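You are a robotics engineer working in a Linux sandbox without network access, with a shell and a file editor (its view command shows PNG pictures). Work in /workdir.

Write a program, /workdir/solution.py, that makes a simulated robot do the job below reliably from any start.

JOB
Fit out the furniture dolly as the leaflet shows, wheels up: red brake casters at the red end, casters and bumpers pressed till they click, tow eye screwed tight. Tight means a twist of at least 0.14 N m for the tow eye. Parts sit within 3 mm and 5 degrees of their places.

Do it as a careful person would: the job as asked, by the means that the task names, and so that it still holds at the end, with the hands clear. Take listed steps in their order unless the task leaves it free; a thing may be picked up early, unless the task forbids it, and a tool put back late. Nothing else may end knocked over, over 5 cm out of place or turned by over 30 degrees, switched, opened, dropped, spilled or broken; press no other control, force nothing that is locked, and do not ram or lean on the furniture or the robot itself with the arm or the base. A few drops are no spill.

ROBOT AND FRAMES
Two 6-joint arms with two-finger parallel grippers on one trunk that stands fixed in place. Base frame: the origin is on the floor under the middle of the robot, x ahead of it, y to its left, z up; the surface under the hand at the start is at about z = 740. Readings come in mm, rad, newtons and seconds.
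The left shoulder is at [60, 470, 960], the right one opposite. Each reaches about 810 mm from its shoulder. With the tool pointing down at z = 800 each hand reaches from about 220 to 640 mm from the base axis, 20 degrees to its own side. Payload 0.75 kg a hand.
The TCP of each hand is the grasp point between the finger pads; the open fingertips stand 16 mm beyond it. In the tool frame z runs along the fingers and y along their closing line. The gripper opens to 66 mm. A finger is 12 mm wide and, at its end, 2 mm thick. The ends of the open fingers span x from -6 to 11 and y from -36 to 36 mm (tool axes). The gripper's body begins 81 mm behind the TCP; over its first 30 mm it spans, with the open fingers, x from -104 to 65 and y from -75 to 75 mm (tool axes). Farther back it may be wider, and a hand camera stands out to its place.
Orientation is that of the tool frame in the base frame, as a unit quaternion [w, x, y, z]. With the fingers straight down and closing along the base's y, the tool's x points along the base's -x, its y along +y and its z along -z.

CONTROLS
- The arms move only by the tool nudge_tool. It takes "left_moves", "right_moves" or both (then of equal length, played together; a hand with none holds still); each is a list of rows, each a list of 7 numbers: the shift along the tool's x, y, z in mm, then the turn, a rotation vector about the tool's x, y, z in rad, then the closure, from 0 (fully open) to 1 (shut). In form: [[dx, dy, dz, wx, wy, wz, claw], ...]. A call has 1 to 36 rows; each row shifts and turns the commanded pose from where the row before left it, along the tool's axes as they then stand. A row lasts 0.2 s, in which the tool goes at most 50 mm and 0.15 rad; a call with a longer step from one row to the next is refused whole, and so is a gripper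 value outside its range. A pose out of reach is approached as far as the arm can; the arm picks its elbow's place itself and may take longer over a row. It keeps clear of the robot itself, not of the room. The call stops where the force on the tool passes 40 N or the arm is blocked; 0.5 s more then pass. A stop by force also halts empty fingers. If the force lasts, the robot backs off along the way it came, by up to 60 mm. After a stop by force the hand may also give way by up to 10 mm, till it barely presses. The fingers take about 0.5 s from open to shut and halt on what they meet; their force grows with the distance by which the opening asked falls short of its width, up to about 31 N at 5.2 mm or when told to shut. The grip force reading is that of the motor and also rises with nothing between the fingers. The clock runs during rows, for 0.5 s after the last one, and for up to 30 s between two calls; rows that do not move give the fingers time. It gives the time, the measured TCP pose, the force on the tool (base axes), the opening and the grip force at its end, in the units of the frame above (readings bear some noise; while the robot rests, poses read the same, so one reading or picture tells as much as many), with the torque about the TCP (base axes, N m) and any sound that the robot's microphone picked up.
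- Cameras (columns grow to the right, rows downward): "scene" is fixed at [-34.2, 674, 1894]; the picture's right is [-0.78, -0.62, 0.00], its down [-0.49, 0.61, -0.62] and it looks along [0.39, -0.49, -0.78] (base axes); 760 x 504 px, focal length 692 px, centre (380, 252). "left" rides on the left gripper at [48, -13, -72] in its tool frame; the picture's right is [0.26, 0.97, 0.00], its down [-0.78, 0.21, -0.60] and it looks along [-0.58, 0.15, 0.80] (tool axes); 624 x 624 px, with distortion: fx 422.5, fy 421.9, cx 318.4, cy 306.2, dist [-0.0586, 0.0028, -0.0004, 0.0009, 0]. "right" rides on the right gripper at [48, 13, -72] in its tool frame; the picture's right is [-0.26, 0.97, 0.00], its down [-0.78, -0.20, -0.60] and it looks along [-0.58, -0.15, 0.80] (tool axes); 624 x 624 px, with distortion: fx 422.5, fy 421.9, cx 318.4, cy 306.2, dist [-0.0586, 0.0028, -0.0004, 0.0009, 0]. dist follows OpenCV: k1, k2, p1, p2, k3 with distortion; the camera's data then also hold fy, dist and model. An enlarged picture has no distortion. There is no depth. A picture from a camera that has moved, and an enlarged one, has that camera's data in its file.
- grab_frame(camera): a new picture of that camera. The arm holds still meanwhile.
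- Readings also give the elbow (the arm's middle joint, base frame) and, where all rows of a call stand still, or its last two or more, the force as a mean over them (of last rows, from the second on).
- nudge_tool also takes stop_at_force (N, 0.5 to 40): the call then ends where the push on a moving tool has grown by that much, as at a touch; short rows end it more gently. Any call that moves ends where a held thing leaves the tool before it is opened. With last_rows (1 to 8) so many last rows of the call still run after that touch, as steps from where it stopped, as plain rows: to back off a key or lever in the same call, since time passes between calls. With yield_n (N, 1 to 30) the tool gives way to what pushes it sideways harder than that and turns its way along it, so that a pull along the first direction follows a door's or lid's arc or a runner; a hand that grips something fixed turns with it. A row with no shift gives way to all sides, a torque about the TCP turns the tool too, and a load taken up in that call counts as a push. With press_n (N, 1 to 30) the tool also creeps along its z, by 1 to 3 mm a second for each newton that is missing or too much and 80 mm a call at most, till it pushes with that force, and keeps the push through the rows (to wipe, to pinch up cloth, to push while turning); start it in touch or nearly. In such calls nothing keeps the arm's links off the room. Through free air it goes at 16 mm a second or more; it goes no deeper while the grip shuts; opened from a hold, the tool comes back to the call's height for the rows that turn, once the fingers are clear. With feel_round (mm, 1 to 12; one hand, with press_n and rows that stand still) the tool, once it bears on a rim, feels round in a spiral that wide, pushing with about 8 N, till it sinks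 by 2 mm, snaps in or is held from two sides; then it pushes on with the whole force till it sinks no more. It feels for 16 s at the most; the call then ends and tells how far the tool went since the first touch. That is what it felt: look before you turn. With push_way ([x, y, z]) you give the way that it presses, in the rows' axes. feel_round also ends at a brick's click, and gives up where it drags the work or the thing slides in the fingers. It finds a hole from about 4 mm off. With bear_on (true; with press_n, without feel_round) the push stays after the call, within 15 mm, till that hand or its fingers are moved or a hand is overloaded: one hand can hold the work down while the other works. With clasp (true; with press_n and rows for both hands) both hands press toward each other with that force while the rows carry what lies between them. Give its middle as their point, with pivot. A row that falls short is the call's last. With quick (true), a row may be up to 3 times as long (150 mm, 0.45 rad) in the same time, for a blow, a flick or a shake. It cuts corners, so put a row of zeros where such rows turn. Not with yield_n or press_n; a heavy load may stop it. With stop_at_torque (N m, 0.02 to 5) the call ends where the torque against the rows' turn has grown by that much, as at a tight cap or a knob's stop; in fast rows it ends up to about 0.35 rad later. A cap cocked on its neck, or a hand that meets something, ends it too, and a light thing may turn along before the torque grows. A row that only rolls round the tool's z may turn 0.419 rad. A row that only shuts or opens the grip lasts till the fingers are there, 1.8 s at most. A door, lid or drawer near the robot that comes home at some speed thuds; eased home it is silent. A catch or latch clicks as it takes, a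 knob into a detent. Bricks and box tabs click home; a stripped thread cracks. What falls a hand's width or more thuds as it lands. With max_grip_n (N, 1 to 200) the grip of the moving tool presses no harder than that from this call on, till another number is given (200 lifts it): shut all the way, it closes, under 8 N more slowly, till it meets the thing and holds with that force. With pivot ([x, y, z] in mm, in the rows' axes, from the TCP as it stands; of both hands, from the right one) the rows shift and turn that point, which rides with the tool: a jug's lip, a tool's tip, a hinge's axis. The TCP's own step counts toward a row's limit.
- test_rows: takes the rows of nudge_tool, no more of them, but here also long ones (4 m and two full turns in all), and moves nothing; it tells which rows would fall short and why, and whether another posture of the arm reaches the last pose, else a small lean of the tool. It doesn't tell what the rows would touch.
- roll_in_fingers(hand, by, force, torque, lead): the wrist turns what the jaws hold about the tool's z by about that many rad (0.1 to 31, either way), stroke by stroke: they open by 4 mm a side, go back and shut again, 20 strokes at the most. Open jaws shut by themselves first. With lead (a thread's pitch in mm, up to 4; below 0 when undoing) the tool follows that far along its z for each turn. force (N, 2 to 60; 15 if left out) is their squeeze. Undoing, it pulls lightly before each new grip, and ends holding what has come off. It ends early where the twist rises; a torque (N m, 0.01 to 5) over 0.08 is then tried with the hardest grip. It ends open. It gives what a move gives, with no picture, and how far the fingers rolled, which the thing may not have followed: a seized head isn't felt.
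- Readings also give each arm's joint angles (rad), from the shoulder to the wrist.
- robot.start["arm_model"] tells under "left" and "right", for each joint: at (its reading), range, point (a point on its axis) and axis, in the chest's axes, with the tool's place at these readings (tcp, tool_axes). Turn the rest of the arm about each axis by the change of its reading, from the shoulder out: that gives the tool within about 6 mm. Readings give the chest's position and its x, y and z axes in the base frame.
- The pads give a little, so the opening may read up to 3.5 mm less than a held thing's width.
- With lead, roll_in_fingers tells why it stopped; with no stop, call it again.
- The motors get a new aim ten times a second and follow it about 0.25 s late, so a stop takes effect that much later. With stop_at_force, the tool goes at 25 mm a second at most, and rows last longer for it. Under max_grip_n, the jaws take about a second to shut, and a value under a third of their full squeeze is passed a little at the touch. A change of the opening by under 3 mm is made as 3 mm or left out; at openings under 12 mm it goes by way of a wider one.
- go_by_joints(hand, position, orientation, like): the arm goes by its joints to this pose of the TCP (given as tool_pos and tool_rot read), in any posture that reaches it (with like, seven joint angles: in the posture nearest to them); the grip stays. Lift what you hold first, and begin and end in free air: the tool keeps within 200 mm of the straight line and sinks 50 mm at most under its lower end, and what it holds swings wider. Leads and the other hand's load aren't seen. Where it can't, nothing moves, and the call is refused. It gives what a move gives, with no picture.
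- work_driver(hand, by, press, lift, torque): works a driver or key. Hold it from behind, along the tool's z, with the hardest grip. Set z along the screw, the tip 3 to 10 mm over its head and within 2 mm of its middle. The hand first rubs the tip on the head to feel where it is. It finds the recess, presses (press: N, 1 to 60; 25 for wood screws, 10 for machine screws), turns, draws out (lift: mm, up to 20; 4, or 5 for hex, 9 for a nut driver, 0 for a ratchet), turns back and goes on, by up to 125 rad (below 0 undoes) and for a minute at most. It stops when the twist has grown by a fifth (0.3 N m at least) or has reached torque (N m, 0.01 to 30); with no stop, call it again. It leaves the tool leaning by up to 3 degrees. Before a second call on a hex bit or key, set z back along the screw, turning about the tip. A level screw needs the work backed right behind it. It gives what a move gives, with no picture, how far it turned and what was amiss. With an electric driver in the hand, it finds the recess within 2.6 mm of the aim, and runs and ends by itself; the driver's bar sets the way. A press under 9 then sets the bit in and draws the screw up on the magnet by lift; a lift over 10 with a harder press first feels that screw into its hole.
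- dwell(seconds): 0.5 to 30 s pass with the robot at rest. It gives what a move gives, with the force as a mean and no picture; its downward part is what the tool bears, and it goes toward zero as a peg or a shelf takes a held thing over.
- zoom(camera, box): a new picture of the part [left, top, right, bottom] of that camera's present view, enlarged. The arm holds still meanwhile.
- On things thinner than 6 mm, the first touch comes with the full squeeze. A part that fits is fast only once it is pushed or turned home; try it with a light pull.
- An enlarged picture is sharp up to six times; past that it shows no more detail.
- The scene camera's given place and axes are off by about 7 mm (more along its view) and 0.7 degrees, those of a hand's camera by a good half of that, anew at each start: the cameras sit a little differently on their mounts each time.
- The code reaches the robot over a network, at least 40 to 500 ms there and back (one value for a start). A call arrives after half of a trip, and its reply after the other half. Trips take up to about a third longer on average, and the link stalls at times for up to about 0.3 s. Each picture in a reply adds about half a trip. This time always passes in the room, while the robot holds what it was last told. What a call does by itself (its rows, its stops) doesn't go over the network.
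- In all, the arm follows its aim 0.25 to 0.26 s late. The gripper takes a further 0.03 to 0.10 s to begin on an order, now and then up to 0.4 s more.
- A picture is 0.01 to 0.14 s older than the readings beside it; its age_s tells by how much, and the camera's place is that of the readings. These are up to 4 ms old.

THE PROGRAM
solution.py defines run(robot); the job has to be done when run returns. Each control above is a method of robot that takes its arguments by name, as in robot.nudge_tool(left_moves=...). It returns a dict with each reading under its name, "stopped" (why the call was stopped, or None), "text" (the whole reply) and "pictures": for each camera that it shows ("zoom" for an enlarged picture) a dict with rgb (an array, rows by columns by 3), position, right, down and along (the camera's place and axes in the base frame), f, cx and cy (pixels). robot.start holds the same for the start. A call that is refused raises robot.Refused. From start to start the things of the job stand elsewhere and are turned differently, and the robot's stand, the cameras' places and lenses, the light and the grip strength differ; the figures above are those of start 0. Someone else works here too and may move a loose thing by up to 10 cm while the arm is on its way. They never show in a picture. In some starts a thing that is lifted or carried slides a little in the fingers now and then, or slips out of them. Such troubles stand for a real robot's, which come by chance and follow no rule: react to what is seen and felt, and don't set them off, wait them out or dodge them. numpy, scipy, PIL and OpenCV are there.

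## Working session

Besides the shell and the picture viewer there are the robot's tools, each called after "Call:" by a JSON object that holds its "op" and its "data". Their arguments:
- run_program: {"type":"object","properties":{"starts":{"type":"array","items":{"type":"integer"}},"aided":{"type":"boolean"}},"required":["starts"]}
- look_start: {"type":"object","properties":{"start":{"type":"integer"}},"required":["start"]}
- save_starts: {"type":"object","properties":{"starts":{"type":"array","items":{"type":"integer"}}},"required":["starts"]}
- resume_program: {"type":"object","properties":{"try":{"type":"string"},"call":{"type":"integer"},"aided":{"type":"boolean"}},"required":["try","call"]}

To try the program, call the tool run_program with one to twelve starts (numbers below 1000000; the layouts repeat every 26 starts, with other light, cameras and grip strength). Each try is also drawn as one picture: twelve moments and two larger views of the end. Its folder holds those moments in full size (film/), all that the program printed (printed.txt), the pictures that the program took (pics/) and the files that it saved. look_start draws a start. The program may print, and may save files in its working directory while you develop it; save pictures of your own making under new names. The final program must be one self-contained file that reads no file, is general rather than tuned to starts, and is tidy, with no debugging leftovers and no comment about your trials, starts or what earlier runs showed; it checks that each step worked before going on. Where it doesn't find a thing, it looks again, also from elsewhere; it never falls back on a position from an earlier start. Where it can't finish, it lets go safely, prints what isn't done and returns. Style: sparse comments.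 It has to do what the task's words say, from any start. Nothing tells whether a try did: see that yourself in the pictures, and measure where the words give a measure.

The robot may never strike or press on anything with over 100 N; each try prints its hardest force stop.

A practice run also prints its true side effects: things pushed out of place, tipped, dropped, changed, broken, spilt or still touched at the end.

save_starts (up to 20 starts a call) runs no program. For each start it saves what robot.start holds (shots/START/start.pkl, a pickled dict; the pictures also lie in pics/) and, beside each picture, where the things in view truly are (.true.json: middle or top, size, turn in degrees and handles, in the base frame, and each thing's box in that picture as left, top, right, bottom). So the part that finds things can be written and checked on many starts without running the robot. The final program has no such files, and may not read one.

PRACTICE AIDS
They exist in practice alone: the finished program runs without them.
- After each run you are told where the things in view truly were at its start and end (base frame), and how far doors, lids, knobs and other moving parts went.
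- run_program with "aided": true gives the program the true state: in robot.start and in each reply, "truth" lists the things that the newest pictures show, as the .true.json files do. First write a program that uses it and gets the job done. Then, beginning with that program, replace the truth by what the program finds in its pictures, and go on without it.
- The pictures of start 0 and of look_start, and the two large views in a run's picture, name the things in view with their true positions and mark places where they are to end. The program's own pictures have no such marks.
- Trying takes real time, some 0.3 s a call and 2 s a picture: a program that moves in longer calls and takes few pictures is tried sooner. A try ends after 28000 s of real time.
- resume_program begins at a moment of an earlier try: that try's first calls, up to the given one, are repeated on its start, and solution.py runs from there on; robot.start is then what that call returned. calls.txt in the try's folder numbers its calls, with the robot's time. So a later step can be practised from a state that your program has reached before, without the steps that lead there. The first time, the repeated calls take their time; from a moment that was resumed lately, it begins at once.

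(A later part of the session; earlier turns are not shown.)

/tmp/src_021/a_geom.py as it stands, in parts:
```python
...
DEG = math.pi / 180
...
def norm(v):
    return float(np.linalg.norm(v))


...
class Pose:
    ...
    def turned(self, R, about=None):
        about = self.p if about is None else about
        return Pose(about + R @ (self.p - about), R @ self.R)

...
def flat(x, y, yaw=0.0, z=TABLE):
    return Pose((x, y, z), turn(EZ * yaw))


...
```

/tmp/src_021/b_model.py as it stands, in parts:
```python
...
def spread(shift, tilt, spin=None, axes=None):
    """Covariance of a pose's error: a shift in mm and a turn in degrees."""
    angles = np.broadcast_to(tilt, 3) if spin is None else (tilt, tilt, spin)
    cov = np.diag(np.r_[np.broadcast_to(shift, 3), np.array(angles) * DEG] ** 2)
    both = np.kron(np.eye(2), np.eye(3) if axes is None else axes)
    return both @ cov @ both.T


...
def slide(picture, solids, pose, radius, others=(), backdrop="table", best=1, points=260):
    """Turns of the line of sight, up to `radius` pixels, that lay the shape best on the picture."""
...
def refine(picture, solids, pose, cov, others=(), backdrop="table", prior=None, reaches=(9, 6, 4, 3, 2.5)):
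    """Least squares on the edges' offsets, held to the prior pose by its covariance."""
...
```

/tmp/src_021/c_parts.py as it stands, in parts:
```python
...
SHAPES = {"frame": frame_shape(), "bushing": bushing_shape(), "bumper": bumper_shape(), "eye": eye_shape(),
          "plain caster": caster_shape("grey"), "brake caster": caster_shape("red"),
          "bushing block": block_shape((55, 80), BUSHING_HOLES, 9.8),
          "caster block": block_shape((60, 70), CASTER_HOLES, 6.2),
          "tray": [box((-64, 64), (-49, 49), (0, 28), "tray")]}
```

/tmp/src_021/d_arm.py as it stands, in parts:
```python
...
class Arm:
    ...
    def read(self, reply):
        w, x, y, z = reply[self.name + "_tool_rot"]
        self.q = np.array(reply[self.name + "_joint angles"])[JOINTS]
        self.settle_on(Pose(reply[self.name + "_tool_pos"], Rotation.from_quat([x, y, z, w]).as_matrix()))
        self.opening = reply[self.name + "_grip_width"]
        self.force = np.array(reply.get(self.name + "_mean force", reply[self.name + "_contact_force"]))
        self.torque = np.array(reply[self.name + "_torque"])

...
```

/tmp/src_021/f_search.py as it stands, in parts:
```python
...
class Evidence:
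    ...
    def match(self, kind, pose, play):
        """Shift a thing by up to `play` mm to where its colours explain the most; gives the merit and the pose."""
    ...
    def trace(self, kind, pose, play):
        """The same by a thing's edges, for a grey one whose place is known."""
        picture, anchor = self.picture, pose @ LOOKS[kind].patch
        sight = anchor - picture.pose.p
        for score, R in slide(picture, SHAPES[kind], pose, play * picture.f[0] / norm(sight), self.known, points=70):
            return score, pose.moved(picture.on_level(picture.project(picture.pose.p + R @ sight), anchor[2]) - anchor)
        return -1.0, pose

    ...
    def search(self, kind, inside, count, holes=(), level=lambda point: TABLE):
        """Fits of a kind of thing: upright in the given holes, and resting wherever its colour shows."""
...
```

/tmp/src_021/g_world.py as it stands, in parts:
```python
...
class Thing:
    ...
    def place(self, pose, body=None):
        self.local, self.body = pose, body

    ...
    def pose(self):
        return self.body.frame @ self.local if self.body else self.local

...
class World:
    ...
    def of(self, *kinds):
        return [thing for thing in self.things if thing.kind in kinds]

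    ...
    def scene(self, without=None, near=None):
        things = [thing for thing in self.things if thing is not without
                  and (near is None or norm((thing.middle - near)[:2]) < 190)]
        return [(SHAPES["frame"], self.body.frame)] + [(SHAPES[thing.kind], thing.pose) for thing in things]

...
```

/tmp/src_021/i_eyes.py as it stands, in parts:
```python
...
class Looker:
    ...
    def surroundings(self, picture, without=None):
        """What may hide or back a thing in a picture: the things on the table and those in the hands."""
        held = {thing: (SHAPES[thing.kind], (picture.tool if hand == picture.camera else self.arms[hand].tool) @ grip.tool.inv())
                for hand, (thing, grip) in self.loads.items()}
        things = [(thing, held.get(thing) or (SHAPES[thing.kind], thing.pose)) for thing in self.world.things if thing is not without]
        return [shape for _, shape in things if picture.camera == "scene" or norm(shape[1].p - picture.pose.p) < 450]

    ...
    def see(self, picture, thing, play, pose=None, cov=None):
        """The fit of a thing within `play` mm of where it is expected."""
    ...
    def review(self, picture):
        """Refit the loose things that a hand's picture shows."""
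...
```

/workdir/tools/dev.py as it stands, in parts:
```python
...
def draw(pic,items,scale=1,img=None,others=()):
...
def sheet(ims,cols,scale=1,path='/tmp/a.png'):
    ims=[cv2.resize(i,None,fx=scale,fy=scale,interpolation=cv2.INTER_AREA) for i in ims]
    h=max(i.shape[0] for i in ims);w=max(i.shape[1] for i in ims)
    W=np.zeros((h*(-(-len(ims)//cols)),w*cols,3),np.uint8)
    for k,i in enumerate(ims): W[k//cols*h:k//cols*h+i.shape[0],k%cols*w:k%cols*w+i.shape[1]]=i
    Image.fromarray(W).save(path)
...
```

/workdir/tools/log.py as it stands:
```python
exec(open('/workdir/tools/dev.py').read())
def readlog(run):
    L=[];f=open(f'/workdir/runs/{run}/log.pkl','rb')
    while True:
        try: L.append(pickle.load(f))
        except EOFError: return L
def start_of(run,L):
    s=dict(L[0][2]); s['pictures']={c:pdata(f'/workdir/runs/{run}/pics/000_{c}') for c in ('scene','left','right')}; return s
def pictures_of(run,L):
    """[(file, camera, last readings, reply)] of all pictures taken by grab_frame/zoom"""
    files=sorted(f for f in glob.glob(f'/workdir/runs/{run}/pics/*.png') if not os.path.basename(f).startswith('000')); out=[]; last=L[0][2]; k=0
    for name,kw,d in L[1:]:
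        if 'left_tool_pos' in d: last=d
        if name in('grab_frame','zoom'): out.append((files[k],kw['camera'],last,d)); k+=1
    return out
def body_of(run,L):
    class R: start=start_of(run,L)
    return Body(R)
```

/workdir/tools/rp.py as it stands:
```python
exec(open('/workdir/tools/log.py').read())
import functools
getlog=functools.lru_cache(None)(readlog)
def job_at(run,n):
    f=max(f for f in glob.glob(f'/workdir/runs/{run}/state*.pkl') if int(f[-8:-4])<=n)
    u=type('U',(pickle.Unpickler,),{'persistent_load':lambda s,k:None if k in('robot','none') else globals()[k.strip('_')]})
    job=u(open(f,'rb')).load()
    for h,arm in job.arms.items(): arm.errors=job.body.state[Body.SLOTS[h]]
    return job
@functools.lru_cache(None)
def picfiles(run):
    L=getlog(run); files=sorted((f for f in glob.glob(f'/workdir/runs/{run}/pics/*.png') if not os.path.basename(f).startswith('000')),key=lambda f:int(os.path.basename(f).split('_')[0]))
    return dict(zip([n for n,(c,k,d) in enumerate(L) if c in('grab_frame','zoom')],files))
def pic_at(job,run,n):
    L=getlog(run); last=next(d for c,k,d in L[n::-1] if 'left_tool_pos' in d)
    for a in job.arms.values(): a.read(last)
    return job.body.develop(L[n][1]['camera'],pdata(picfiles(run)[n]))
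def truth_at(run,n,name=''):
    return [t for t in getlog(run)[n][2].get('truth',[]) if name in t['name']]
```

```bash
cd /workdir; awk '$1>=412 && $1<=486' runs/021_start115/trace.txt | cut -c1-130 | grep -v "frame 0" | head -130; cat tools/mont.py; python3 tools/mont.py runs/021_start107/v0298.jpg runs/021_start107/v0300.jpg runs/021_start107/v0312.jpg runs/021_start115/v0363.jpg runs/021_start115/v0365.jpg runs/021_start115/v0369.jpg
```

```text
 412  823   grip [25.4]
 416  831   . plain caster 0.73/128 moved [ 1.4 -0.7  1.3] 2deg true[1, -1, 1]/67
 416  831  next left = (0.0 goal (290,223,51|8/0) None)
 416  831  press_home L (290,223,51|8/0) seat[-125, -82]
 416  831   enter L (290,223,51|8/0)
 416  831    approach L (290,223,51|8/0) 35.0
 418  836     . plain caster 0.65/113 moved [ 0.3 -0.1  0.1] 0deg true[3, -1, 0]/1
 420  838    . plain caster 0.57/108 moved [ 0.1 -0.   0. ] 0deg true[3, -1, 0]/1
 420  838    . plain caster 0.65/133 moved [ 5.7  1.9 -1.6] 8deg true[-2, -3, 2]/1
 421  840    lower to 35.0 f0: rad 0.9 tan -0.3 h 35.1 0.3deg F [ 1.4 -0.9  2.8] open 25.4
 422  842    lower to 35.0 f0: rad -0.2 tan 0.8 h 33.5 0.5deg F [0.2 0.3 2.5] open 25.4
 423  842    . plain caster 0.58/110 moved [ 0.5 -0.5 -0. ] 1deg true[-2, -2, 2]/7
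 423  842    . plain caster 0.57/109 moved [ 0.3 -0.5  0. ] 1deg true[-2, -2, 2]/7
 423  842    . plain caster 0.62/110 moved [ 9.2  1.1 -2.1] 28deg true[2, -2, 0]/7
 424  844    lower to 35.0 f0: rad 0.2 tan 0.5 h 33.9 0.0deg F [ 0.9 -0.4  2.2] open 25.4
 425  846    lower to 35.0 f0: rad -1.2 tan 0.2 h 35.2 0.1deg F [ 1.4 -1.   2.4] open 25.4
 426  848    lower to 26.0 f0: rad -0.9 tan -0.7 h 27.8 0.3deg F [1.2 1.  6.6] open 25.4
 427  849    lower to 24.8 f0: rad -0.9 tan -0.9 h 27.7 0.4deg F [0.1 2.5 9. ] open 25.4
 428  851    lower to 24.7 f2: rad -0.8 tan -0.9 h 27.7 0.4deg F [ 2.7  0.7 11.9] open 25.4
 429  854    stir: rad -2.0 tan -1.7 h 27.9 0.8deg F [ 7.8 -2.2 12.4] open 25.4
 430  855    lower to 24.9 f0: rad -2.1 tan -1.6 h 27.9 0.8deg F [ 4.1 -0.1 12.7] open 25.4
 431  856    lower to 24.9 f2: rad -2.0 tan -1.7 h 27.9 0.8deg F [ 3.2  0.3 13.9] open 25.4
 433  858    . plain caster 0.65/120 moved [-0.8 -0.   0.2] 1deg true[-1, -2, 1]/7
 434  860    lower to 35.0 f0: rad -0.8 tan -2.1 h 35.5 0.3deg F [ 1.6 -0.6  2.9] open 25.4
 435  862    lower to 35.0 f0: rad -0.7 tan 1.2 h 34.5 0.5deg F [ 0.3 -0.4  2.2] open 25.4
 436  864    lower to 26.0 f0: rad 0.2 tan -0.3 h 27.8 0.2deg F [ 1.5 -0.9  5.2] open 25.4
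 437  865    lower to 24.8 f0: rad 0.2 tan -0.3 h 27.7 0.2deg F [0.  1.3 7.5] open 25.4
 438  866    lower to 24.7 f2: rad 0.2 tan -0.3 h 27.7 0.2deg F [ 0.3  1.8 10.3] open 25.4
 439  869    stir: rad -1.0 tan -0.5 h 27.8 0.4deg F [ 2.2  0.6 10.2] open 25.4
 440  871    lower to 24.8 f0: rad -0.9 tan -0.6 h 27.8 0.4deg F [ 2.8  0.5 11.6] open 25.4
 441  872    lower to 24.8 f2: rad -0.9 tan -0.6 h 27.8 0.4deg F [ 3.   0.1 13.3] open 25.4
 443  873    . plain caster 0.61/113 moved [-0.  -0.2  0.1] 0deg true[-1, -2, 2]/6
 443  873    . plain caster 0.60/111 moved [ 0.1 -0.1  0.1] 0deg true[-1, -2, 2]/6
 443  873    . plain caster 0.65/109 moved [ 9.5  1.5 -2.4] 29deg true[3, -1, 0]/6
 444  876    lower to 35.0 f0: rad -0.5 tan -0.4 h 34.5 0.3deg F [ 1.2 -0.9  2.8] open 25.4
 445  878    lower to 35.0 f0: rad 0.2 tan -0.3 h 33.1 0.2deg F [ 1.3 -0.4  2.7] open 25.4
 446  880    lower to 26.0 f0: rad 0.3 tan -1.4 h 27.9 0.2deg F [ 1.4 -0.3  4.6] open 25.4
 447  881    lower to 24.9 f0: rad 0.3 tan -1.4 h 27.8 0.3deg F [ 1.  -0.1  8.4] open 25.4
 448  882    lower to 24.8 f2: rad 0.3 tan -1.4 h 27.7 0.3deg F [ 1.6  0.5 11.8] open 25.4
 449  886    stir: rad -0.3 tan -2.3 h 27.8 0.8deg F [ 1.9  0.9 10. ] open 25.4
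 450  887    lower to 24.8 f0: rad -0.3 tan -2.2 h 27.8 0.6deg F [-1.1  3.  10.3] open 25.4
 451  888    lower to 24.8 f2: rad -0.2 tan -2.1 h 27.8 0.6deg F [-4.   3.9 10.6] open 25.4
 453  889    . plain caster 0.64/118 moved [-1.  -0.2  0.2] 1deg true[0, -2, 1]/6
 453  889    . plain caster 0.62/116 moved [-1.  -0.2  0.2] 1deg true[0, -2, 1]/6
 453  889    . plain caster 0.68/104 moved [-1.1 -0.7  4.1] 13deg true[11, 0, -6]/6
 454  893    lower to 35.0 f0: rad 0.9 tan 0.2 h 35.6 0.2deg F [ 1.6 -0.2  3.1] open 25.2
 455  894    lower to 35.0 f0: rad -1.0 tan 0.5 h 33.5 0.1deg F [ 1.6 -1.   3. ] open 25.2
 456  896    lower to 26.0 f0: rad -0.7 tan 0.1 h 28.2 0.2deg F [ 3.6  0.7 10. ] open 25.2
 457  898    lower to 25.2 f0: rad -0.6 tan 0.1 h 28.1 0.2deg F [ 1.1  3.2 12. ] open 25.2
 458  899    lower to 25.1 f2: rad -0.5 tan -0.2 h 28.1 0.3deg F [ 4.2  0.9 14.8] open 25.2
 459  902    stir: rad -1.1 tan -1.0 h 28.2 0.8deg F [ 3.   1.  11.9] open 25.2
 460  903    lower to 25.2 f0: rad -0.9 tan -0.9 h 28.2 0.6deg F [ 2.   2.4 13.9] open 25.2
 461  905    lower to 25.2 f2: rad -0.8 tan -1.0 h 28.2 0.6deg F [ 4.7  0.8 16.8] open 25.2
 463  906    . plain caster 0.62/113 moved [-0.5 -0.3  0.4] 1deg true[0, -2, 2]/5
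 463  906    . plain caster 0.58/106 moved [-0.3 -0.2  0.3] 1deg true[0, -2, 2]/5
 463  906    . plain caster 0.67/102 moved [-1.  -0.5  3.8] 14deg true[11, 0, -5]/5
 463  906   !! Slid enter 
 463  906  next left = (0.1 goal (290,223,51|128/0) None)
 463  906  press_home L (290,223,51|128/0) seat[-125, -82]
 463  906   enter L (290,223,51|128/0)
 463  906    approach L (290,223,51|128/0) 35.0
 465  912     . plain caster 0.58/135 moved [ 0.3 -0.6  0.1] 1deg true[-4, 7, -1]/16
 465  912     . plain caster 0.59/134 moved [ 0.3 -0.7  0.1] 1deg true[-4, 7, -1]/16
 465  912     . plain caster 0.59/165 moved [-14.8  18.9 -10.9] 54deg true[3, -2, 1]/16
 467  915    . plain caster 0.60/136 moved [ 0.  -0.1  0. ] 0deg true[-4, 7, -1]/18
 467  915    . plain caster 0.61/137 moved [-0.  -0.2  0. ] 0deg true[-4, 7, -1]/18
 467  915    . plain caster 0.63/172 moved [-13.4  17.9 -10.6] 51deg true[2, -1, 1]/18
 468  918    lower to 35.0 f0: rad -0.9 tan -2.1 h 33.3 0.4deg F [0.7 0.5 2.9] open 25.2
 469  920    lower to 35.0 f0: rad -0.2 tan 0.1 h 34.5 0.0deg F [-0.1 -1.4  3.1] open 25.2
 470  922    lower to 26.0 f0: rad -0.1 tan 1.0 h 24.6 0.1deg F [ 1.4 -0.3  3.8] open 25.2
 471  923    lower to 21.6 f0: rad -0.5 tan 0.6 h 21.2 0.2deg F [ 1.1 -0.5  3.8] open 25.2
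 472  924    lower to 18.2 f0: rad 1.5 tan -0.0 h 20.6 0.5deg F [-0.1  1.  12.3] open 25.2
 473  926    lower to 17.6 f2: rad 1.6 tan 0.1 h 20.4 0.5deg F [-0.2  2.7 13.3] open 25.2
 473  926   enter = (291,222,51|128/0)
 474  927   lower to 1.0 f4: rad 12.1 tan -1.3 h 14.3 2.5deg F [ 0.5 -2.3 25.1] open 25.2
 475  928   lower to 12.3 f11: rad -2.3 tan -0.7 h 12.6 0.2deg F [ 6.8 -6.8  2.6] open 25.2
 476  930   lower to 10.6 f17: rad 0.9 tan -1.1 h 10.3 0.2deg F [-0.3  0.  20.4] open 25.2
 477  931   lower to 8.3 f22: rad 1.7 tan -1.4 h 9.8 0.5deg F [ 4.  -5.  24.7] open 25.2
 478  932   lower to 7.8 f27: rad -16.9 tan 0.2 h -7.2 3.0deg F [ 5.8 -7.2 24.1] open 25.8
 481  935    . plain caster 0.07/13 moved [ 1.   1.2 -3.6] 1deg true[166, 0, 4]/0
 481  935    . plain caster 0.08/15 moved [-4.3  3.7 -9.9] 2deg true[171, -3, 2]/0
 481  935    . plain caster 0.07/16 moved [ 0.1 -2.6  1.9] 2deg true[167, 4, -18]/0
 481  935   sits L plain caster(291,222,51|128/0) seat[-125, -82] = None
 481  935  press_home = False
 481  935  === fill plain caster cpu 128
 481  935  cheapest seat[-125, -82] = (0.0 plain caster(291,222,51|128/0))
 481  935  grasp plain caster(291,222,51|128/0) False
 481  935   first  = (0.0 left grip-0)
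 482  938     HEARD thud
 483  938   . plain caster 0.06/8 moved [ -3.1 -12.3   1.9] 2deg true[169, 14, -2]/0
 483  938   . plain caster 0.09/10 moved [ 8.4 -2.3  0.6] 13deg true[158, 5, -1]/0
 483  938  !! Trouble grasp the plain caster is not where it was
 483  938  empty_hands 
 483  938   come_up 
 485  943  === fill plain caster cpu 130
import sys
from PIL import Image, ImageDraw
# mont.py cols scale files...
cols=int(sys.argv[1]); sc=float(sys.argv[2]); ims=[Image.open(f).convert('RGB') for f in sys.argv[3:]]
ims=[i.resize((int(i.width*sc),int(i.height*sc)),Image.LANCZOS) for i in ims]
w=max(i.width for i in ims);h=max(i.height for i in ims)
W=Image.new('RGB',(w*cols,h*((len(ims)+cols-1)//cols)))
for k,i in enumerate(ims):
    ImageDraw.Draw(i).text((3,3),sys.argv[3+k].split('/')[-1],fill=(0,255,255)); W.paste(i,(k%cols*w,k//cols*h))
W.save('/tmp/a.png')Traceback (most recent call last):
  File "/workdir/tools/mont.py", line 4, in <module>
    cols=int(sys.argv[1]); sc=float(sys.argv[2]); ims=[Image.open(f).convert('RGB') for f in sys.argv[3:]]
ValueError: invalid literal for int() with base 10: 'runs/021_start107/v0298.jpg'
```

```bash
cd /workdir; python3 tools/mont.py 3 0.8 runs/021_start115/v0363.jpg runs/021_start115/v0365.jpg runs/021_start115/v0369.jpg runs/021_start115/v0418.jpg runs/021_start115/v0423.jpg runs/021_start115/v0467.jpg; ls runs/021_start115/v04[0-9]*
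```

```text
runs/021_start115/v0403.jpg
runs/021_start115/v0405.jpg
runs/021_start115/v0408.jpg
runs/021_start115/v0410.jpg
runs/021_start115/v0416.jpg
runs/021_start115/v0418.jpg
runs/021_start115/v0420.jpg
runs/021_start115/v0423.jpg
runs/021_start115/v0433.jpg
runs/021_start115/v0443.jpg
runs/021_start115/v0453.jpg
runs/021_start115/v0463.jpg
runs/021_start115/v0465.jpg
runs/021_start115/v0467.jpg
runs/021_start115/v0481.jpg
runs/021_start115/v0483.jpg
runs/021_start115/v0494.jpg
runs/021_start115/v0496.jpg
runs/021_start115/v0498.jpg
```

View /tmp/a.png

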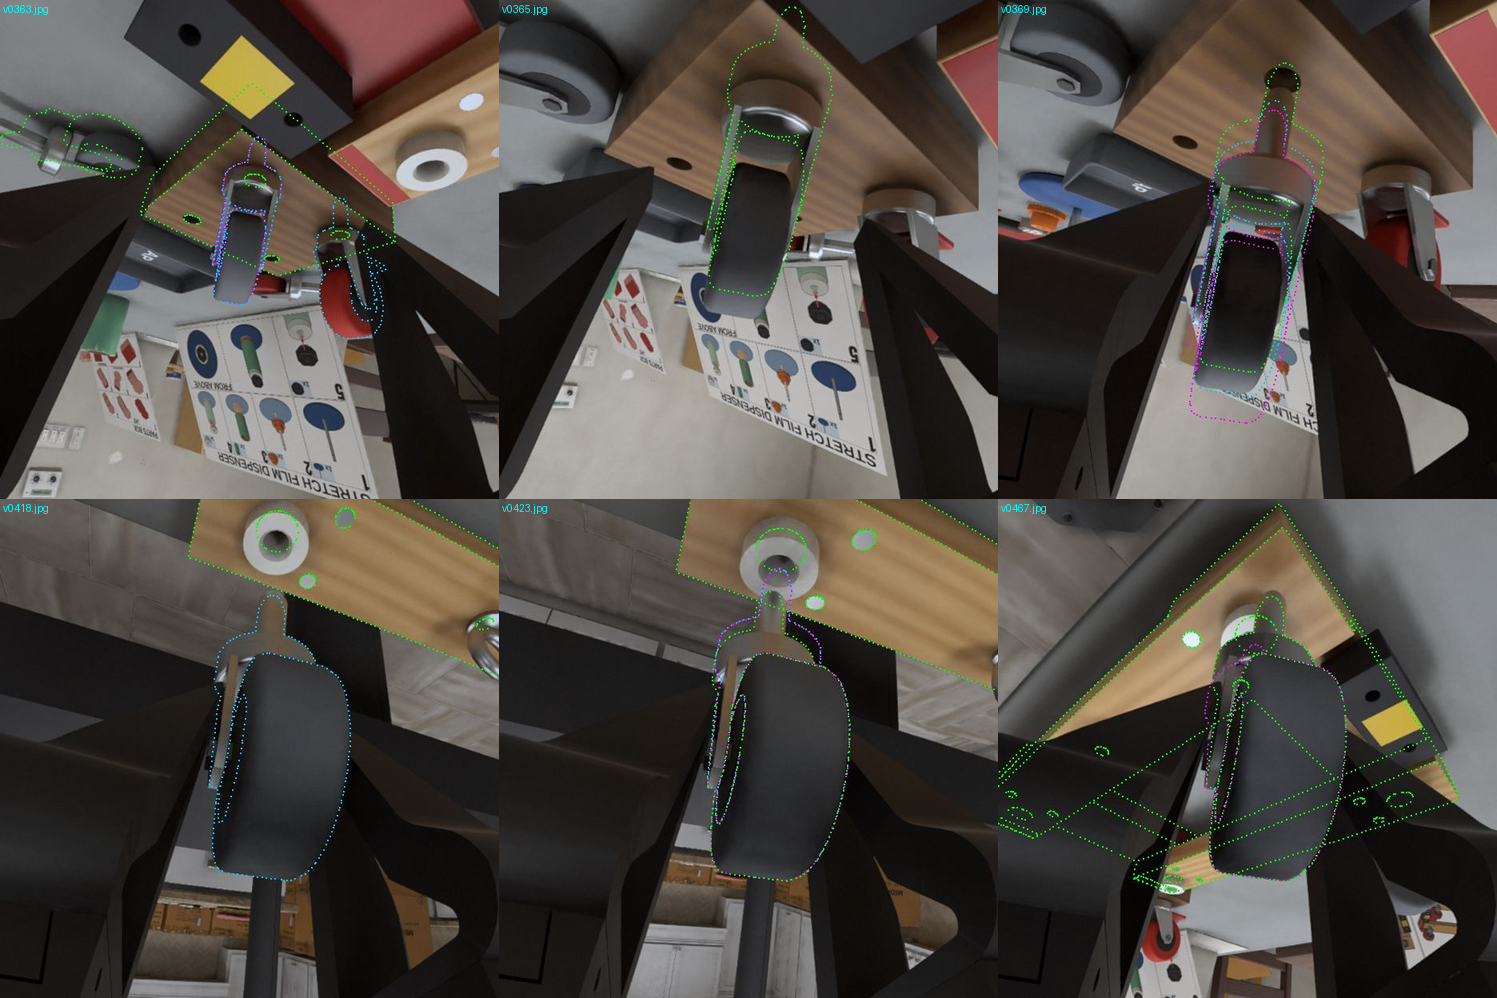

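```bash
cd /workdir; python3 tools/mont.py 3 0.7 runs/021_start107/v0298.jpg runs/021_start107/v0300.jpg runs/021_start107/v0312.jpg; python3 - <<'EOF'
exec(open('/workdir/tools/rp.py').read())
L=getlog('021_start107')
for n in (0,298,300,301,302,303,304,308):
    d=L[n][2]; print(n,L[n][0],d.get('left_tool_pos'),d.get('left_tool_rot'),d.get('left_grip_width'),[(t['name'][-5:],t['centre'],t['yaw'],t['tilt']) for t in d.get('truth',[]) if t['centre'][1]>370 and t['centre'][0]>520])
EOF
```

```text
0 start [378.2, 285.8, 1088.7] [-0.003, 0.001, 1.0, 0.003] 66.1 [('shing', [627.0, 439.0, 764.0], 91.0, 5), ('w eye', [599.0, 375.0, 789.0], -95.0, 0)]
298 grab_frame None None None [('shing', [624.0, 439.0, 764.0], 91.0, 6), ('block', [542.0, 380.0, 757.0], -95.0, 0)]
300 grab_frame None None None [('shing', [624.0, 439.0, 764.0], 91.0, 6), ('block', [542.0, 380.0, 757.0], -95.0, 0)]
301 nudge_tool [624.4, 443.1, 789.9] [0.153, -0.108, 0.982, -0.037] 50.0 [('shing', [640.0, 452.0, 758.0], 132.0, 85), ('block', [542.0, 380.0, 757.0], -95.0, 0)]
302 nudge_tool [624.4, 441.9, 789.7] [0.153, -0.109, 0.982, -0.037] 0.0 [('shing', [637.0, 448.0, 751.0], 130.0, 79), ('block', [538.0, 383.0, 757.0], -91.0, 0)]
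303 nudge_tool [624.3, 442.1, 789.9] [0.153, -0.109, 0.982, -0.037] 50.0 [('shing', [637.0, 448.0, 751.0], 130.0, 79), ('block', [538.0, 383.0, 757.0], -91.0, 0)]
304 nudge_tool [624.3, 442.4, 839.5] [0.154, -0.108, 0.982, -0.036] 50.0 [('shing', [637.0, 448.0, 751.0], 130.0, 79), ('block', [538.0, 383.0, 757.0], -91.0, 0)]
308 grab_frame None None None [('shing', [637.0, 448.0, 751.0], 130.0, 79), ('block', [538.0, 383.0, 757.0], -91.0, 0)]
```

View /tmp/a.png

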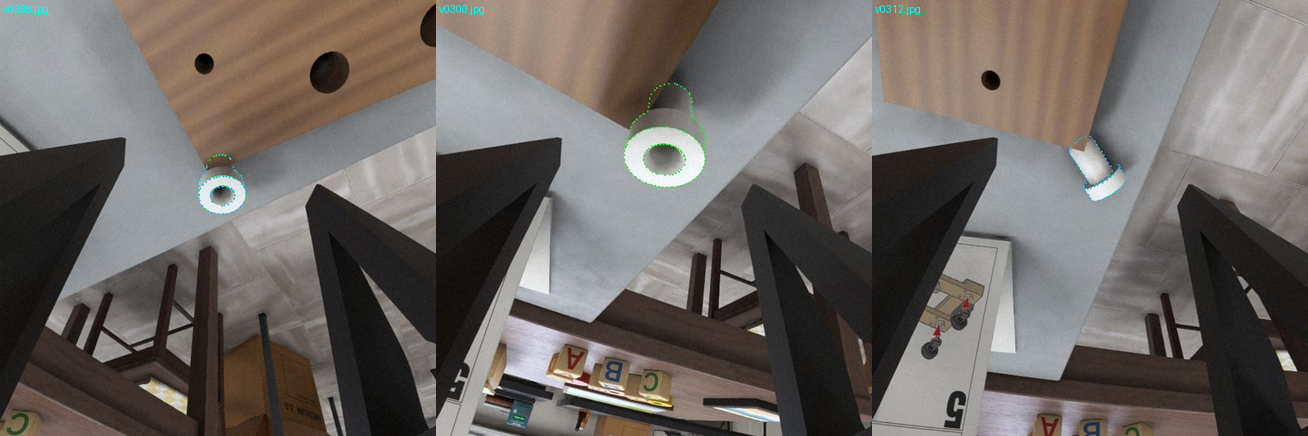

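```bash
cd /workdir; cat > /tmp/ph.py <<'EOF'
import re,glob,sys
for f in sorted(glob.glob('/workdir/runs/02[0-9]_*/trace.txt')+glob.glob('/workdir/runs/018_*/trace.txt')):
    out=[];on=False;pre=False
    for l in open(f):
        m=re.match(r'\s*(\d+)\s+\d+\s+(.*)',l)
        if not m: continue
        t=m[2]
        if t.startswith('=== fill'): k=t[9:11]
        if t.startswith('next') and 'goal' in t: pass
        if t.startswith('press_home') and '=' not in t: pre=True; st=0
        if pre and t.startswith('stir'): st+=1
        if pre and t.startswith('enter ='): on=True; pre=False; out.append(k+'s'*st+':')
        elif t.startswith('press_home ='): on=False; out[-1]+='' if t.endswith('True') else ' FALSE'
        elif on and t.startswith('lower'): out[-1]+=' %.0f'%float(re.search(r' h (\S+)',t)[1])
    print(f.split('/')[-2][-7:],' | '.join(out))
EOF
python3 /tmp/ph.py; sed -n 1,258p src/b_model.py | sed -n '/^class Fit/,$p'
```

```text
start26 bus: 0 0 -0 | bu: 2 2 2 2 2 0
start29 bus: 1 1 1 -0 | bu: 2 1 1 0 | plsss: 2 2 1 | pl: -0 -0 -2 | br: 2 1 | br: 3 1
start30 bu: 2 1 1 | bu: 1 1 0 | pl: -0 -1 -2 | pl: 2 1 | brssss: 3 2 1 | br: 3 2 1
start31 bu: 2 1 0 | bu: 1 1 1 0
start32 bu: 1 0 -0 | bu: 2 1 0 | pl: 2 1 | pl: 2 0 | br: 2 0 | br: 2 2 1
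start34 bu: 0 -0 -0 -2
start78 bu: 1 1 -0 | bu: 2 1 1 0 | pl: 2 2 2 2 1 | pl: 1 1 -0 | br: 3 2 | br: 3 2 1
start80 bu: 1 -0 | bu: 2 1 0 | pl: 3 2 2 1 | pl: 2 2 2 1 | br: 1 1 0 | br: 2 1 1 0
start83 bu: 1 1 1 0 | bu: 1 1 -0
start86 bu: 1 0 0 -1 | bu: 2 1 0 | pl: 3 1 0 | pl: 2 2 1 | br: 1 1 0 | br: -0 -1 -2
start88 bu: 2 2 2 1
start89 bu: 0 -1 | bu: 2 1 -0
tart105 bu: 1 1 1 -0 | bus: 2 2 2 2 2 2 FALSE | bu: 1 1 2 1 0 | pl: 2 1 | pl: 1 0 -0 | br: 2 2 2 2 1 | br: 1 1 1 1
tart107 bu: 1 1 -0 | bu: 1 1 1 -0
tart109 bu: 1 1 0 | bu: 1 0 0 -0 | pls: 3 3 2 | pls: 4 3 3 3 | br: 1 1 -0 | br: 1 0 -0
tart114 bu: 2 2 1 | bu: 1 0 -1 | pl: 2 1 1 | pl: 2 1 1 | br: 2 1 0 | br: 3 2 1
tart115 bu: 1 0 -0 | bu: 1 1 1 -0 | pl: 2 2 2 1 | pl: 14 13 10 10 -7 FALSE
tart116 bu: 1 1 -0 | bu: 0 0 -1 | pl: 2 2 2 1 | pl: 1 0 -1 | br: 1 0 0 -1 | br: 3 1
class Fit:
    def __init__(self, pose, information=None, score=0.0, count=0):
        self.pose, self.score, self.count = pose, score, count
        self.merit = self.rank = 0.0
        self.information = np.zeros((6, 6)) if information is None else information


def pixel_slopes(picture, edges, pose):
    arms = edges.points @ pose.R.T
    moves = [np.tile(e, (len(arms), 1)) for e in np.eye(3)] + [np.cross(e, arms) for e in np.eye(3)]
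    here = picture.project(arms + pose.p)
    steps = [0.05] * 3 + [0.0005] * 3
    return here, np.stack([np.sum((picture.project(arms + pose.p + m * s) - here) * edges.across, 1) / s
                           for m, s in zip(moves, steps)], 1)


def slide(picture, solids, pose, radius, others=(), backdrop="table", best=1, points=260):
    """Turns of the line of sight, up to `radius` pixels, that lay the shape best on the picture."""
    edges = Edges(picture, solids, pose, others, 4.0, backdrop, margin=radius / 2)
    if len(edges.points) < 8:
        return []
    pick = slice(None, None, max(1, len(edges.points) // points))
    pitch = 2.0 if radius <= 24 else 3.0 if radius <= 70 else 4.0
    steps = np.arange(-math.ceil(radius / pitch), math.ceil(radius / pitch) + 1) * pitch
    shifts = np.stack(np.meshgrid(steps, steps), -1).reshape(-1, 2)
    value = np.clip(edges.response(picture, edges.pixels[pick, None] + shifts, pitch * 0.8, pick), -0.3, 0.8)
    score = (edges.weight[pick] @ value / edges.weight[pick].sum()).reshape(len(steps), -1)
    peaks = np.flatnonzero(score == ndimage.maximum_filter(score, 5))
    middle, found = edges.pixels.mean(0), []
    for i in peaks[np.argsort(-score.flat[peaks])][:best]:
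        sight = unit(picture.rays(np.array([middle, middle + shifts[i]]))) @ picture.pose.R.T
        found.append((score.flat[i], swing(*sight)))
    return found


def refine(picture, solids, pose, cov, others=(), backdrop="table", prior=None, reaches=(9, 6, 4, 3, 2.5)):
    """Least squares on the edges' offsets, held to the prior pose by its covariance."""
    prior, stiffness = prior or pose, np.linalg.inv(cov)
    fit, edges = Fit(pose), None
    for level, reach in enumerate(reaches):
        if level % 2 == 0:
            edges = Edges(picture, solids, pose, others, 4.0, backdrop)
            if len(edges.points) < 8:
                return Fit(pose)
        here, slopes = pixel_slopes(picture, edges, pose)
        offsets = np.linspace(-reach, reach, 2 * int(2 * reach) + 1)
        value = edges.response(picture, here[:, None] + offsets[:, None] * edges.across[:, None], 1.2 if reach > 4 else 0.7)
        peak = (value[:, 1:-1] >= value[:, :-2]) & (value[:, 1:-1] > value[:, 2:])
        merit = peak * np.minimum(value[:, 1:-1], 0.8 + 0.2 * value[:, 1:-1]) * np.exp(-0.7 * (offsets[1:-1] / reach) ** 2)
        at, rows = merit.argmax(1) + 1, np.arange(len(here))
        left, top, right = value[rows, at - 1], value[rows, at], value[rows, at + 1]
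        offset = offsets[at] + (offsets[1] - offsets[0]) * 0.5 * np.clip((right - left) / (2 * top - left - right + 1e-9), -1, 1)
        strength = np.clip((top - 0.15) / 0.4, 0, 1) * (merit.max(1) > 0) * edges.weight
        delta, lag = np.zeros(6), gap(pose, prior)
        for scale in (0.6 * reach, 0.4 * reach, 0.3 * reach, 0.3 * reach):
            weight = strength / (1 + ((offset - slopes @ delta) / scale) ** 2) ** 2
            information = slopes.T @ (slopes * weight[:, None]) / 1.5 ** 2
            delta = np.linalg.solve(information + stiffness, slopes.T @ (weight * offset) / 1.5 ** 2 - stiffness @ lag)
        pose = stepped(pose, delta)
        good = strength * (np.abs(offset - slopes @ delta) < 1.5)
        in_view = edges.weight * picture.shows(here)
        fit = Fit(pose, information, good.sum() / max(in_view.sum(), 8), good.sum())
    return fit


def locate(picture, solids, guesses, cov, radius, others=(), backdrop="table", tries=2):
    """The best fit of a shape near any of the guessed poses."""
    starts = [(score, guess, R) for guess in guesses
              for score, R in slide(picture, solids, guess, radius, others, backdrop, tries)]
    starts.sort(key=lambda start: -start[0])
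    fits = [Fit(guesses[0])]
    for score, guess, R in starts[:tries]:
        if score > 0.6 * starts[0][0]:
            moved = Pose(guess.turned(R, picture.pose.p).p, guess.R)
            eased = cov + spread(norm(moved.p - guess.p) / 2, 0)
            fits.append(refine(picture, solids, moved, eased, others, backdrop, guess))
    return max(fits, key=lambda fit: fit.score * min(fit.count, 40))
```

```bash
cd /workdir; cat tools/dev.py | head -40; sed -n '1,/^class Fit/p' src/b_model.py | sed -n '/^class Edges/,$p'; grep -n "PAINT\|^    \"" src/b_model.py | head -20
```

```text
import glob,json,pickle,sys,time,os
from PIL import Image
for _f in sorted(glob.glob(os.environ.get('SRC','/workdir/src')+'/[a-z]_*.py')): exec(compile(open(_f).read(),_f,'exec'))
np.set_printoptions(precision=2,suppress=True,linewidth=220)
def pdata(path):
    path=path.replace('.png',''); j=json.load(open(path+'.json')); j['rgb']=np.array(Image.open(path+'.png').convert('RGB')); return j
def load(path): return Picture(pdata(path))
def draw(pic,items,scale=1,img=None,others=()):
    img=cv2.resize(np.clip(pic.rgb,0,255).astype(np.uint8),None,fx=scale,fy=scale,interpolation=cv2.INTER_CUBIC) if img is None else img
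    for it in items:
        solids,pose=it[:2]; col=it[2] if len(it)>2 else (0,255,0)
        e=Edges(pic,solids,pose,others,3.0)
        for p,l in zip(e.pixels,e.loose):
            x,y=np.rint((p+.5)*scale-.5).astype(int)
            img[max(y,0):y+2,max(x,0):x+2]=(0,200,255) if l else col
    return img
def sheet(ims,cols,scale=1,path='/tmp/a.png'):
    ims=[cv2.resize(i,None,fx=scale,fy=scale,interpolation=cv2.INTER_AREA) for i in ims]
    h=max(i.shape[0] for i in ims);w=max(i.shape[1] for i in ims)
    W=np.zeros((h*(-(-len(ims)//cols)),w*cols,3),np.uint8)
    for k,i in enumerate(ims): W[k//cols*h:k//cols*h+i.shape[0],k%cols*w:k%cols*w+i.shape[1]]=i
    Image.fromarray(W).save(path)
def qR(q): return Rotation.from_quat([q[1],q[2],q[3],q[0]]).as_matrix()
def truth(s):
    T={}
    for c in('scene','left','right'):
        for t in json.load(open(f'/workdir/shots/{s}/pics/000_{c}.true.json'))['things']: T[(t['name'],tuple(t['centre']))]=t
    return list(T.values())
def darkmask(p,k=21):
    p.hidden=cv2.dilate(cv2.morphologyEx(((p.rgb.max(2)<62)&(np.ptp(p.rgb,axis=2)<14)).astype(np.uint8),cv2.MORPH_OPEN,np.ones((k,k),np.uint8)),np.ones((9,9),np.uint8))>0
def merit(pic,solids,pose,others=(),backdrop='table'):
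    e=Edges(pic,solids,pose,others,1.5,backdrop)
    if not len(e.points): return 0,0
    v=np.clip(e.response(pic,e.pixels[:,None],1.0)[:,0],0,2)
    return float(v@e.weight),float(e.weight@pic.shows(e.pixels))
def tune(shape,g,views,steps,rounds=2,cov=None):
    # views: list of [pic,pose,others]
    for r in range(rounds):
        for k,st in steps.items():
            vals=g[k]+st*np.arange(-4,5); sc=[]
class Edges:
    """Points on the visible edges of a shape, with the change of colour expected across each."""

    def __init__(self, picture, solids, pose, others=(), spacing=5.0, backdrop="table", margin=0):
        to_camera = picture.pose.inv() @ pose
        ends = np.concatenate([s.outline(to_camera.inv().p) for s in solids if s.used])
        length = np.linalg.norm(ends[:, 1] - ends[:, 0], axis=1)
        which = np.repeat(np.arange(len(ends)), np.ceil(length / 0.5).astype(int))
        share = (np.arange(len(which)) - np.searchsorted(which, which) + 0.5) / np.bincount(which)[which]
        way = unit(ends[which, 1] - ends[which, 0])
        points = ends[which, 0] + way * (share * length[which])[:, None]
        seen = to_camera @ points
        pixels = picture.pixels(seen)
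        along = picture.pixels(to_camera @ (points + 0.5 * way)) - pixels
        run = np.cumsum(np.minimum(np.linalg.norm(along, axis=1), spacing))
        keep = (np.diff(np.floor(run / spacing), prepend=0) > 0) & (seen[:, 2] > 15)
        keep &= np.all(np.abs(seen[:, :2]) < 1.2 * seen[:, 2:], 1)
        keep &= np.all((pixels > -margin) & (pixels < picture.size + margin), 1)
        points, seen, pixels = points[keep], seen[keep], pixels[keep]
        across = unit(along[keep])[:, ::-1] * (1, -1)

        rays = [unit(seen)] + [unit(picture.rays(pixels + side * 1.3 * across)) for side in (1, -1)]
        rays = np.array(rays) @ picture.pose.R.T
        reach, paint, normal = cast([(solids, pose), *others], picture.pose.p, rays.reshape(-1, 3))
        reach, paint, normal = reach.reshape(3, -1), paint.reshape(3, -1)[1:], normal.reshape(3, -1, 3)[1:]
        beyond = np.isinf(reach[1:])
        paint[beyond] = PAINT_INDEX[backdrop or "table"]
        colour, shiny, dark = shaded(paint, normal), np.isin(paint, SHINY), np.isin(paint, DARK).any(0)
        # Steel that faces down or sideways mirrors what lies behind it, a little darker.
        mirrors = shiny & (rebound(rays[1:], normal) < -0.3)
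        colour = np.where((mirrors & ~dark)[..., None], 0.75 * colour[::-1], colour)
        hue = unit(colour[0]) - unit(colour[1])
        by_hue = (np.linalg.norm(hue, axis=1) > 0.1) & ~dark
        step = colour[0] - colour[1]
        probe = np.where(by_hue[:, None], unit(hue), np.sign(step.sum(1, keepdims=True) + 1e-6) * unit(np.ones(3)))
        contrast = np.sum(probe * step, 1) / (colour.mean((0, 2)) + 15)
        loose = (shiny & ~mirrors).any(0) & ~by_hue & ~dark
        loose |= (paint == PAINT_INDEX["white"]).any(0) & ~by_hue & (contrast < 0.2)
        if backdrop is None:
            loose |= beyond.any(0) & ~dark
        loose &= paint[0] != paint[1]
        keep = (reach[0] > np.linalg.norm(seen, axis=1) - 0.4) & (loose | (contrast > 0.1)) & ~shiny.all(0)
        if not np.isin(PAINT_INDEX["finger"], [s.paint for s in solids]):
            keep &= (paint != PAINT_INDEX["finger"]).all(0)
        self.points, self.pixels, self.across = points[keep], pixels[keep], across[keep]
        self.probe, self.loose = probe[keep], loose[keep]
        self.contrast = np.where(loose, 0.4, np.clip(contrast, 0.15, 1.0))[keep]
        self.weight = np.where(loose, 0.4, np.where(paint[0] == paint[1], 0.4, 1.0))[keep]

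    def response(self, picture, pixels, sigma, pick=slice(None)):
        """How well the picture shows each edge at these pixels (edges by places by 2); 1 is as expected."""
        reach = self.across[pick, None] * (0.6 + 0.9 * sigma)
        ahead, behind = picture.colours(pixels + reach, sigma), picture.colours(pixels - reach, sigma)
        change = ahead - behind
        value = np.where(self.loose[pick, None], np.linalg.norm(change, axis=2), np.sum(change * self.probe[pick, None], 2))
        light = ndimage.uniform_filter1d((ahead + behind).mean(2) / 2, 5, axis=1, mode="nearest") + 15
        return value / light / (0.6 * self.contrast[pick, None]) * picture.shows(pixels)


def spread(shift, tilt, spin=None, axes=None):
    """Covariance of a pose's error: a shift in mm and a turn in degrees."""
    angles = np.broadcast_to(tilt, 3) if spin is None else (tilt, tilt, spin)
    cov = np.diag(np.r_[np.broadcast_to(shift, 3), np.array(angles) * DEG] ** 2)
    both = np.kron(np.eye(2), np.eye(3) if axes is None else axes)
    return both @ cov @ both.T


def skew(v):
    return np.cross(np.eye(3), v)


def about(cov, lever):
    """The same covariance told at a point that lies `lever` from the first."""
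    move = np.eye(6)
    move[:3, 3:] = -skew(lever)
    return move @ cov @ move.T


def gap(pose, base):
    return np.r_[pose.p - base.p, rotvec(pose.R @ base.R.T)]


def stepped(pose, delta):
    return Pose(pose.p + delta[:3], turn(delta[3:]) @ pose.R)


class Fit:
5:PAINT = {"table": (140, 140, 140), "wood": (206, 167, 121), "red": (185, 73, 71), "hole": (39, 26, 15),
10:PAINT_INDEX = {name: i for i, name in enumerate(PAINT)}
11:COLOURS = np.array(list(PAINT.values()), float)
12:DARK = [PAINT_INDEX[name] for name in ("hole", "black", "void", "finger", "hub")]
13:SHINY = [PAINT_INDEX[name] for name in ("steel", "brass")]
17:    """How steeply rays rise once a mirror has turned them."""
26:    """A convex body of one colour."""
31:        self.paint, self.used = PAINT_INDEX[paint], used
78:    """What the rays meet first among (solids, pose) pairs: distance, paint and normal."""
97:    """Points on the visible edges of a shape, with the change of colour expected across each."""
122:        paint[beyond] = PAINT_INDEX[backdrop or "table"]
133:        loose |= (paint == PAINT_INDEX["white"]).any(0) & ~by_hue & (contrast < 0.2)
138:        if not np.isin(PAINT_INDEX["finger"], [s.paint for s in solids]):
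139:            keep &= (paint != PAINT_INDEX["finger"]).all(0)
156:    """Covariance of a pose's error: a shift in mm and a turn in degrees."""
168:    """The same covariance told at a point that lies `lever` from the first."""
199:    """Turns of the line of sight, up to `radius` pixels, that lay the shape best on the picture."""
218:    """Least squares on the edges' offsets, held to the prior pose by its covariance."""
248:    """The best fit of a shape near any of the guessed poses."""
```

```bash
cd /workdir; cat > /tmp/k1.py <<'EOF'
exec(open('/workdir/tools/rp.py').read())
run='021_start115'; job=job_at(run,365); w=job.world
pic=pic_at(job,run,363); job.review(pic)
t=min(w.of('plain caster'),key=lambda t:norm(t.pose.p-(435,-105,775))); t.place(flat(435,-105,-58*DEG,775))
f=job.see(pic,t,18); t.place(f.pose); print(f.score,f.pose.p)
pic=pic_at(job,run,365); others=w.scene()[:1]+job.surroundings(pic,t); S=SHAPES[t.kind]
cov=spread((4.5,4.5,2),2.5,7)
for s,R in slide(pic,S,t.pose,34,others,'table',5):
    m=Pose(t.pose.turned(R,pic.pose.p).p,t.pose.R); f=refine(pic,S,m,cov+spread(norm(m.p-t.pose.p)/2,0),others,'table',t.pose); print('%.2f'%s,m.p-t.pose.p,'%.2f/%d'%(f.score,f.count),f.pose.p-t.pose.p)
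f=refine(pic,S,t.pose,cov,others); print('direct %.2f/%d'%(f.score,f.count),f.pose.p-t.pose.p)
f2=job.see(pic,t,9); print('see %.2f/%d'%(f2.score,f2.count),f2.pose.p-t.pose.p)
sheet([draw(pic,[(S,t.pose)],others=others),draw(pic,[(S,f.pose)],others=others),draw(pic,[(S,f2.pose)],others=others)],3,.8)
EOF
python3 /tmp/k1.py
```

```text
0.7717738803861239 [ 433.49 -103.88  774.32]
0.55 [ 0.41 -0.29  0.64] 0.63/243 [ 1.14 -1.72 -1.07]
0.46 [-3.01  5.06 -7.1 ] 0.60/216 [-0.79  1.74 -8.23]
0.33 [ 2.26 -2.52  4.72] 0.40/151 [ 2.31 -3.97  4.83]
0.20 [-3.37 -3.3   0.74] 0.25/87 [-2.23 -3.35  0.85]
0.17 [-5.26 -0.92 -3.17] 0.23/82 [-3.95 -0.24 -2.97]
direct 0.65/249 [ 1.14 -1.72 -1.08]
see 0.63/243 [ 1.14 -1.72 -1.07]
```

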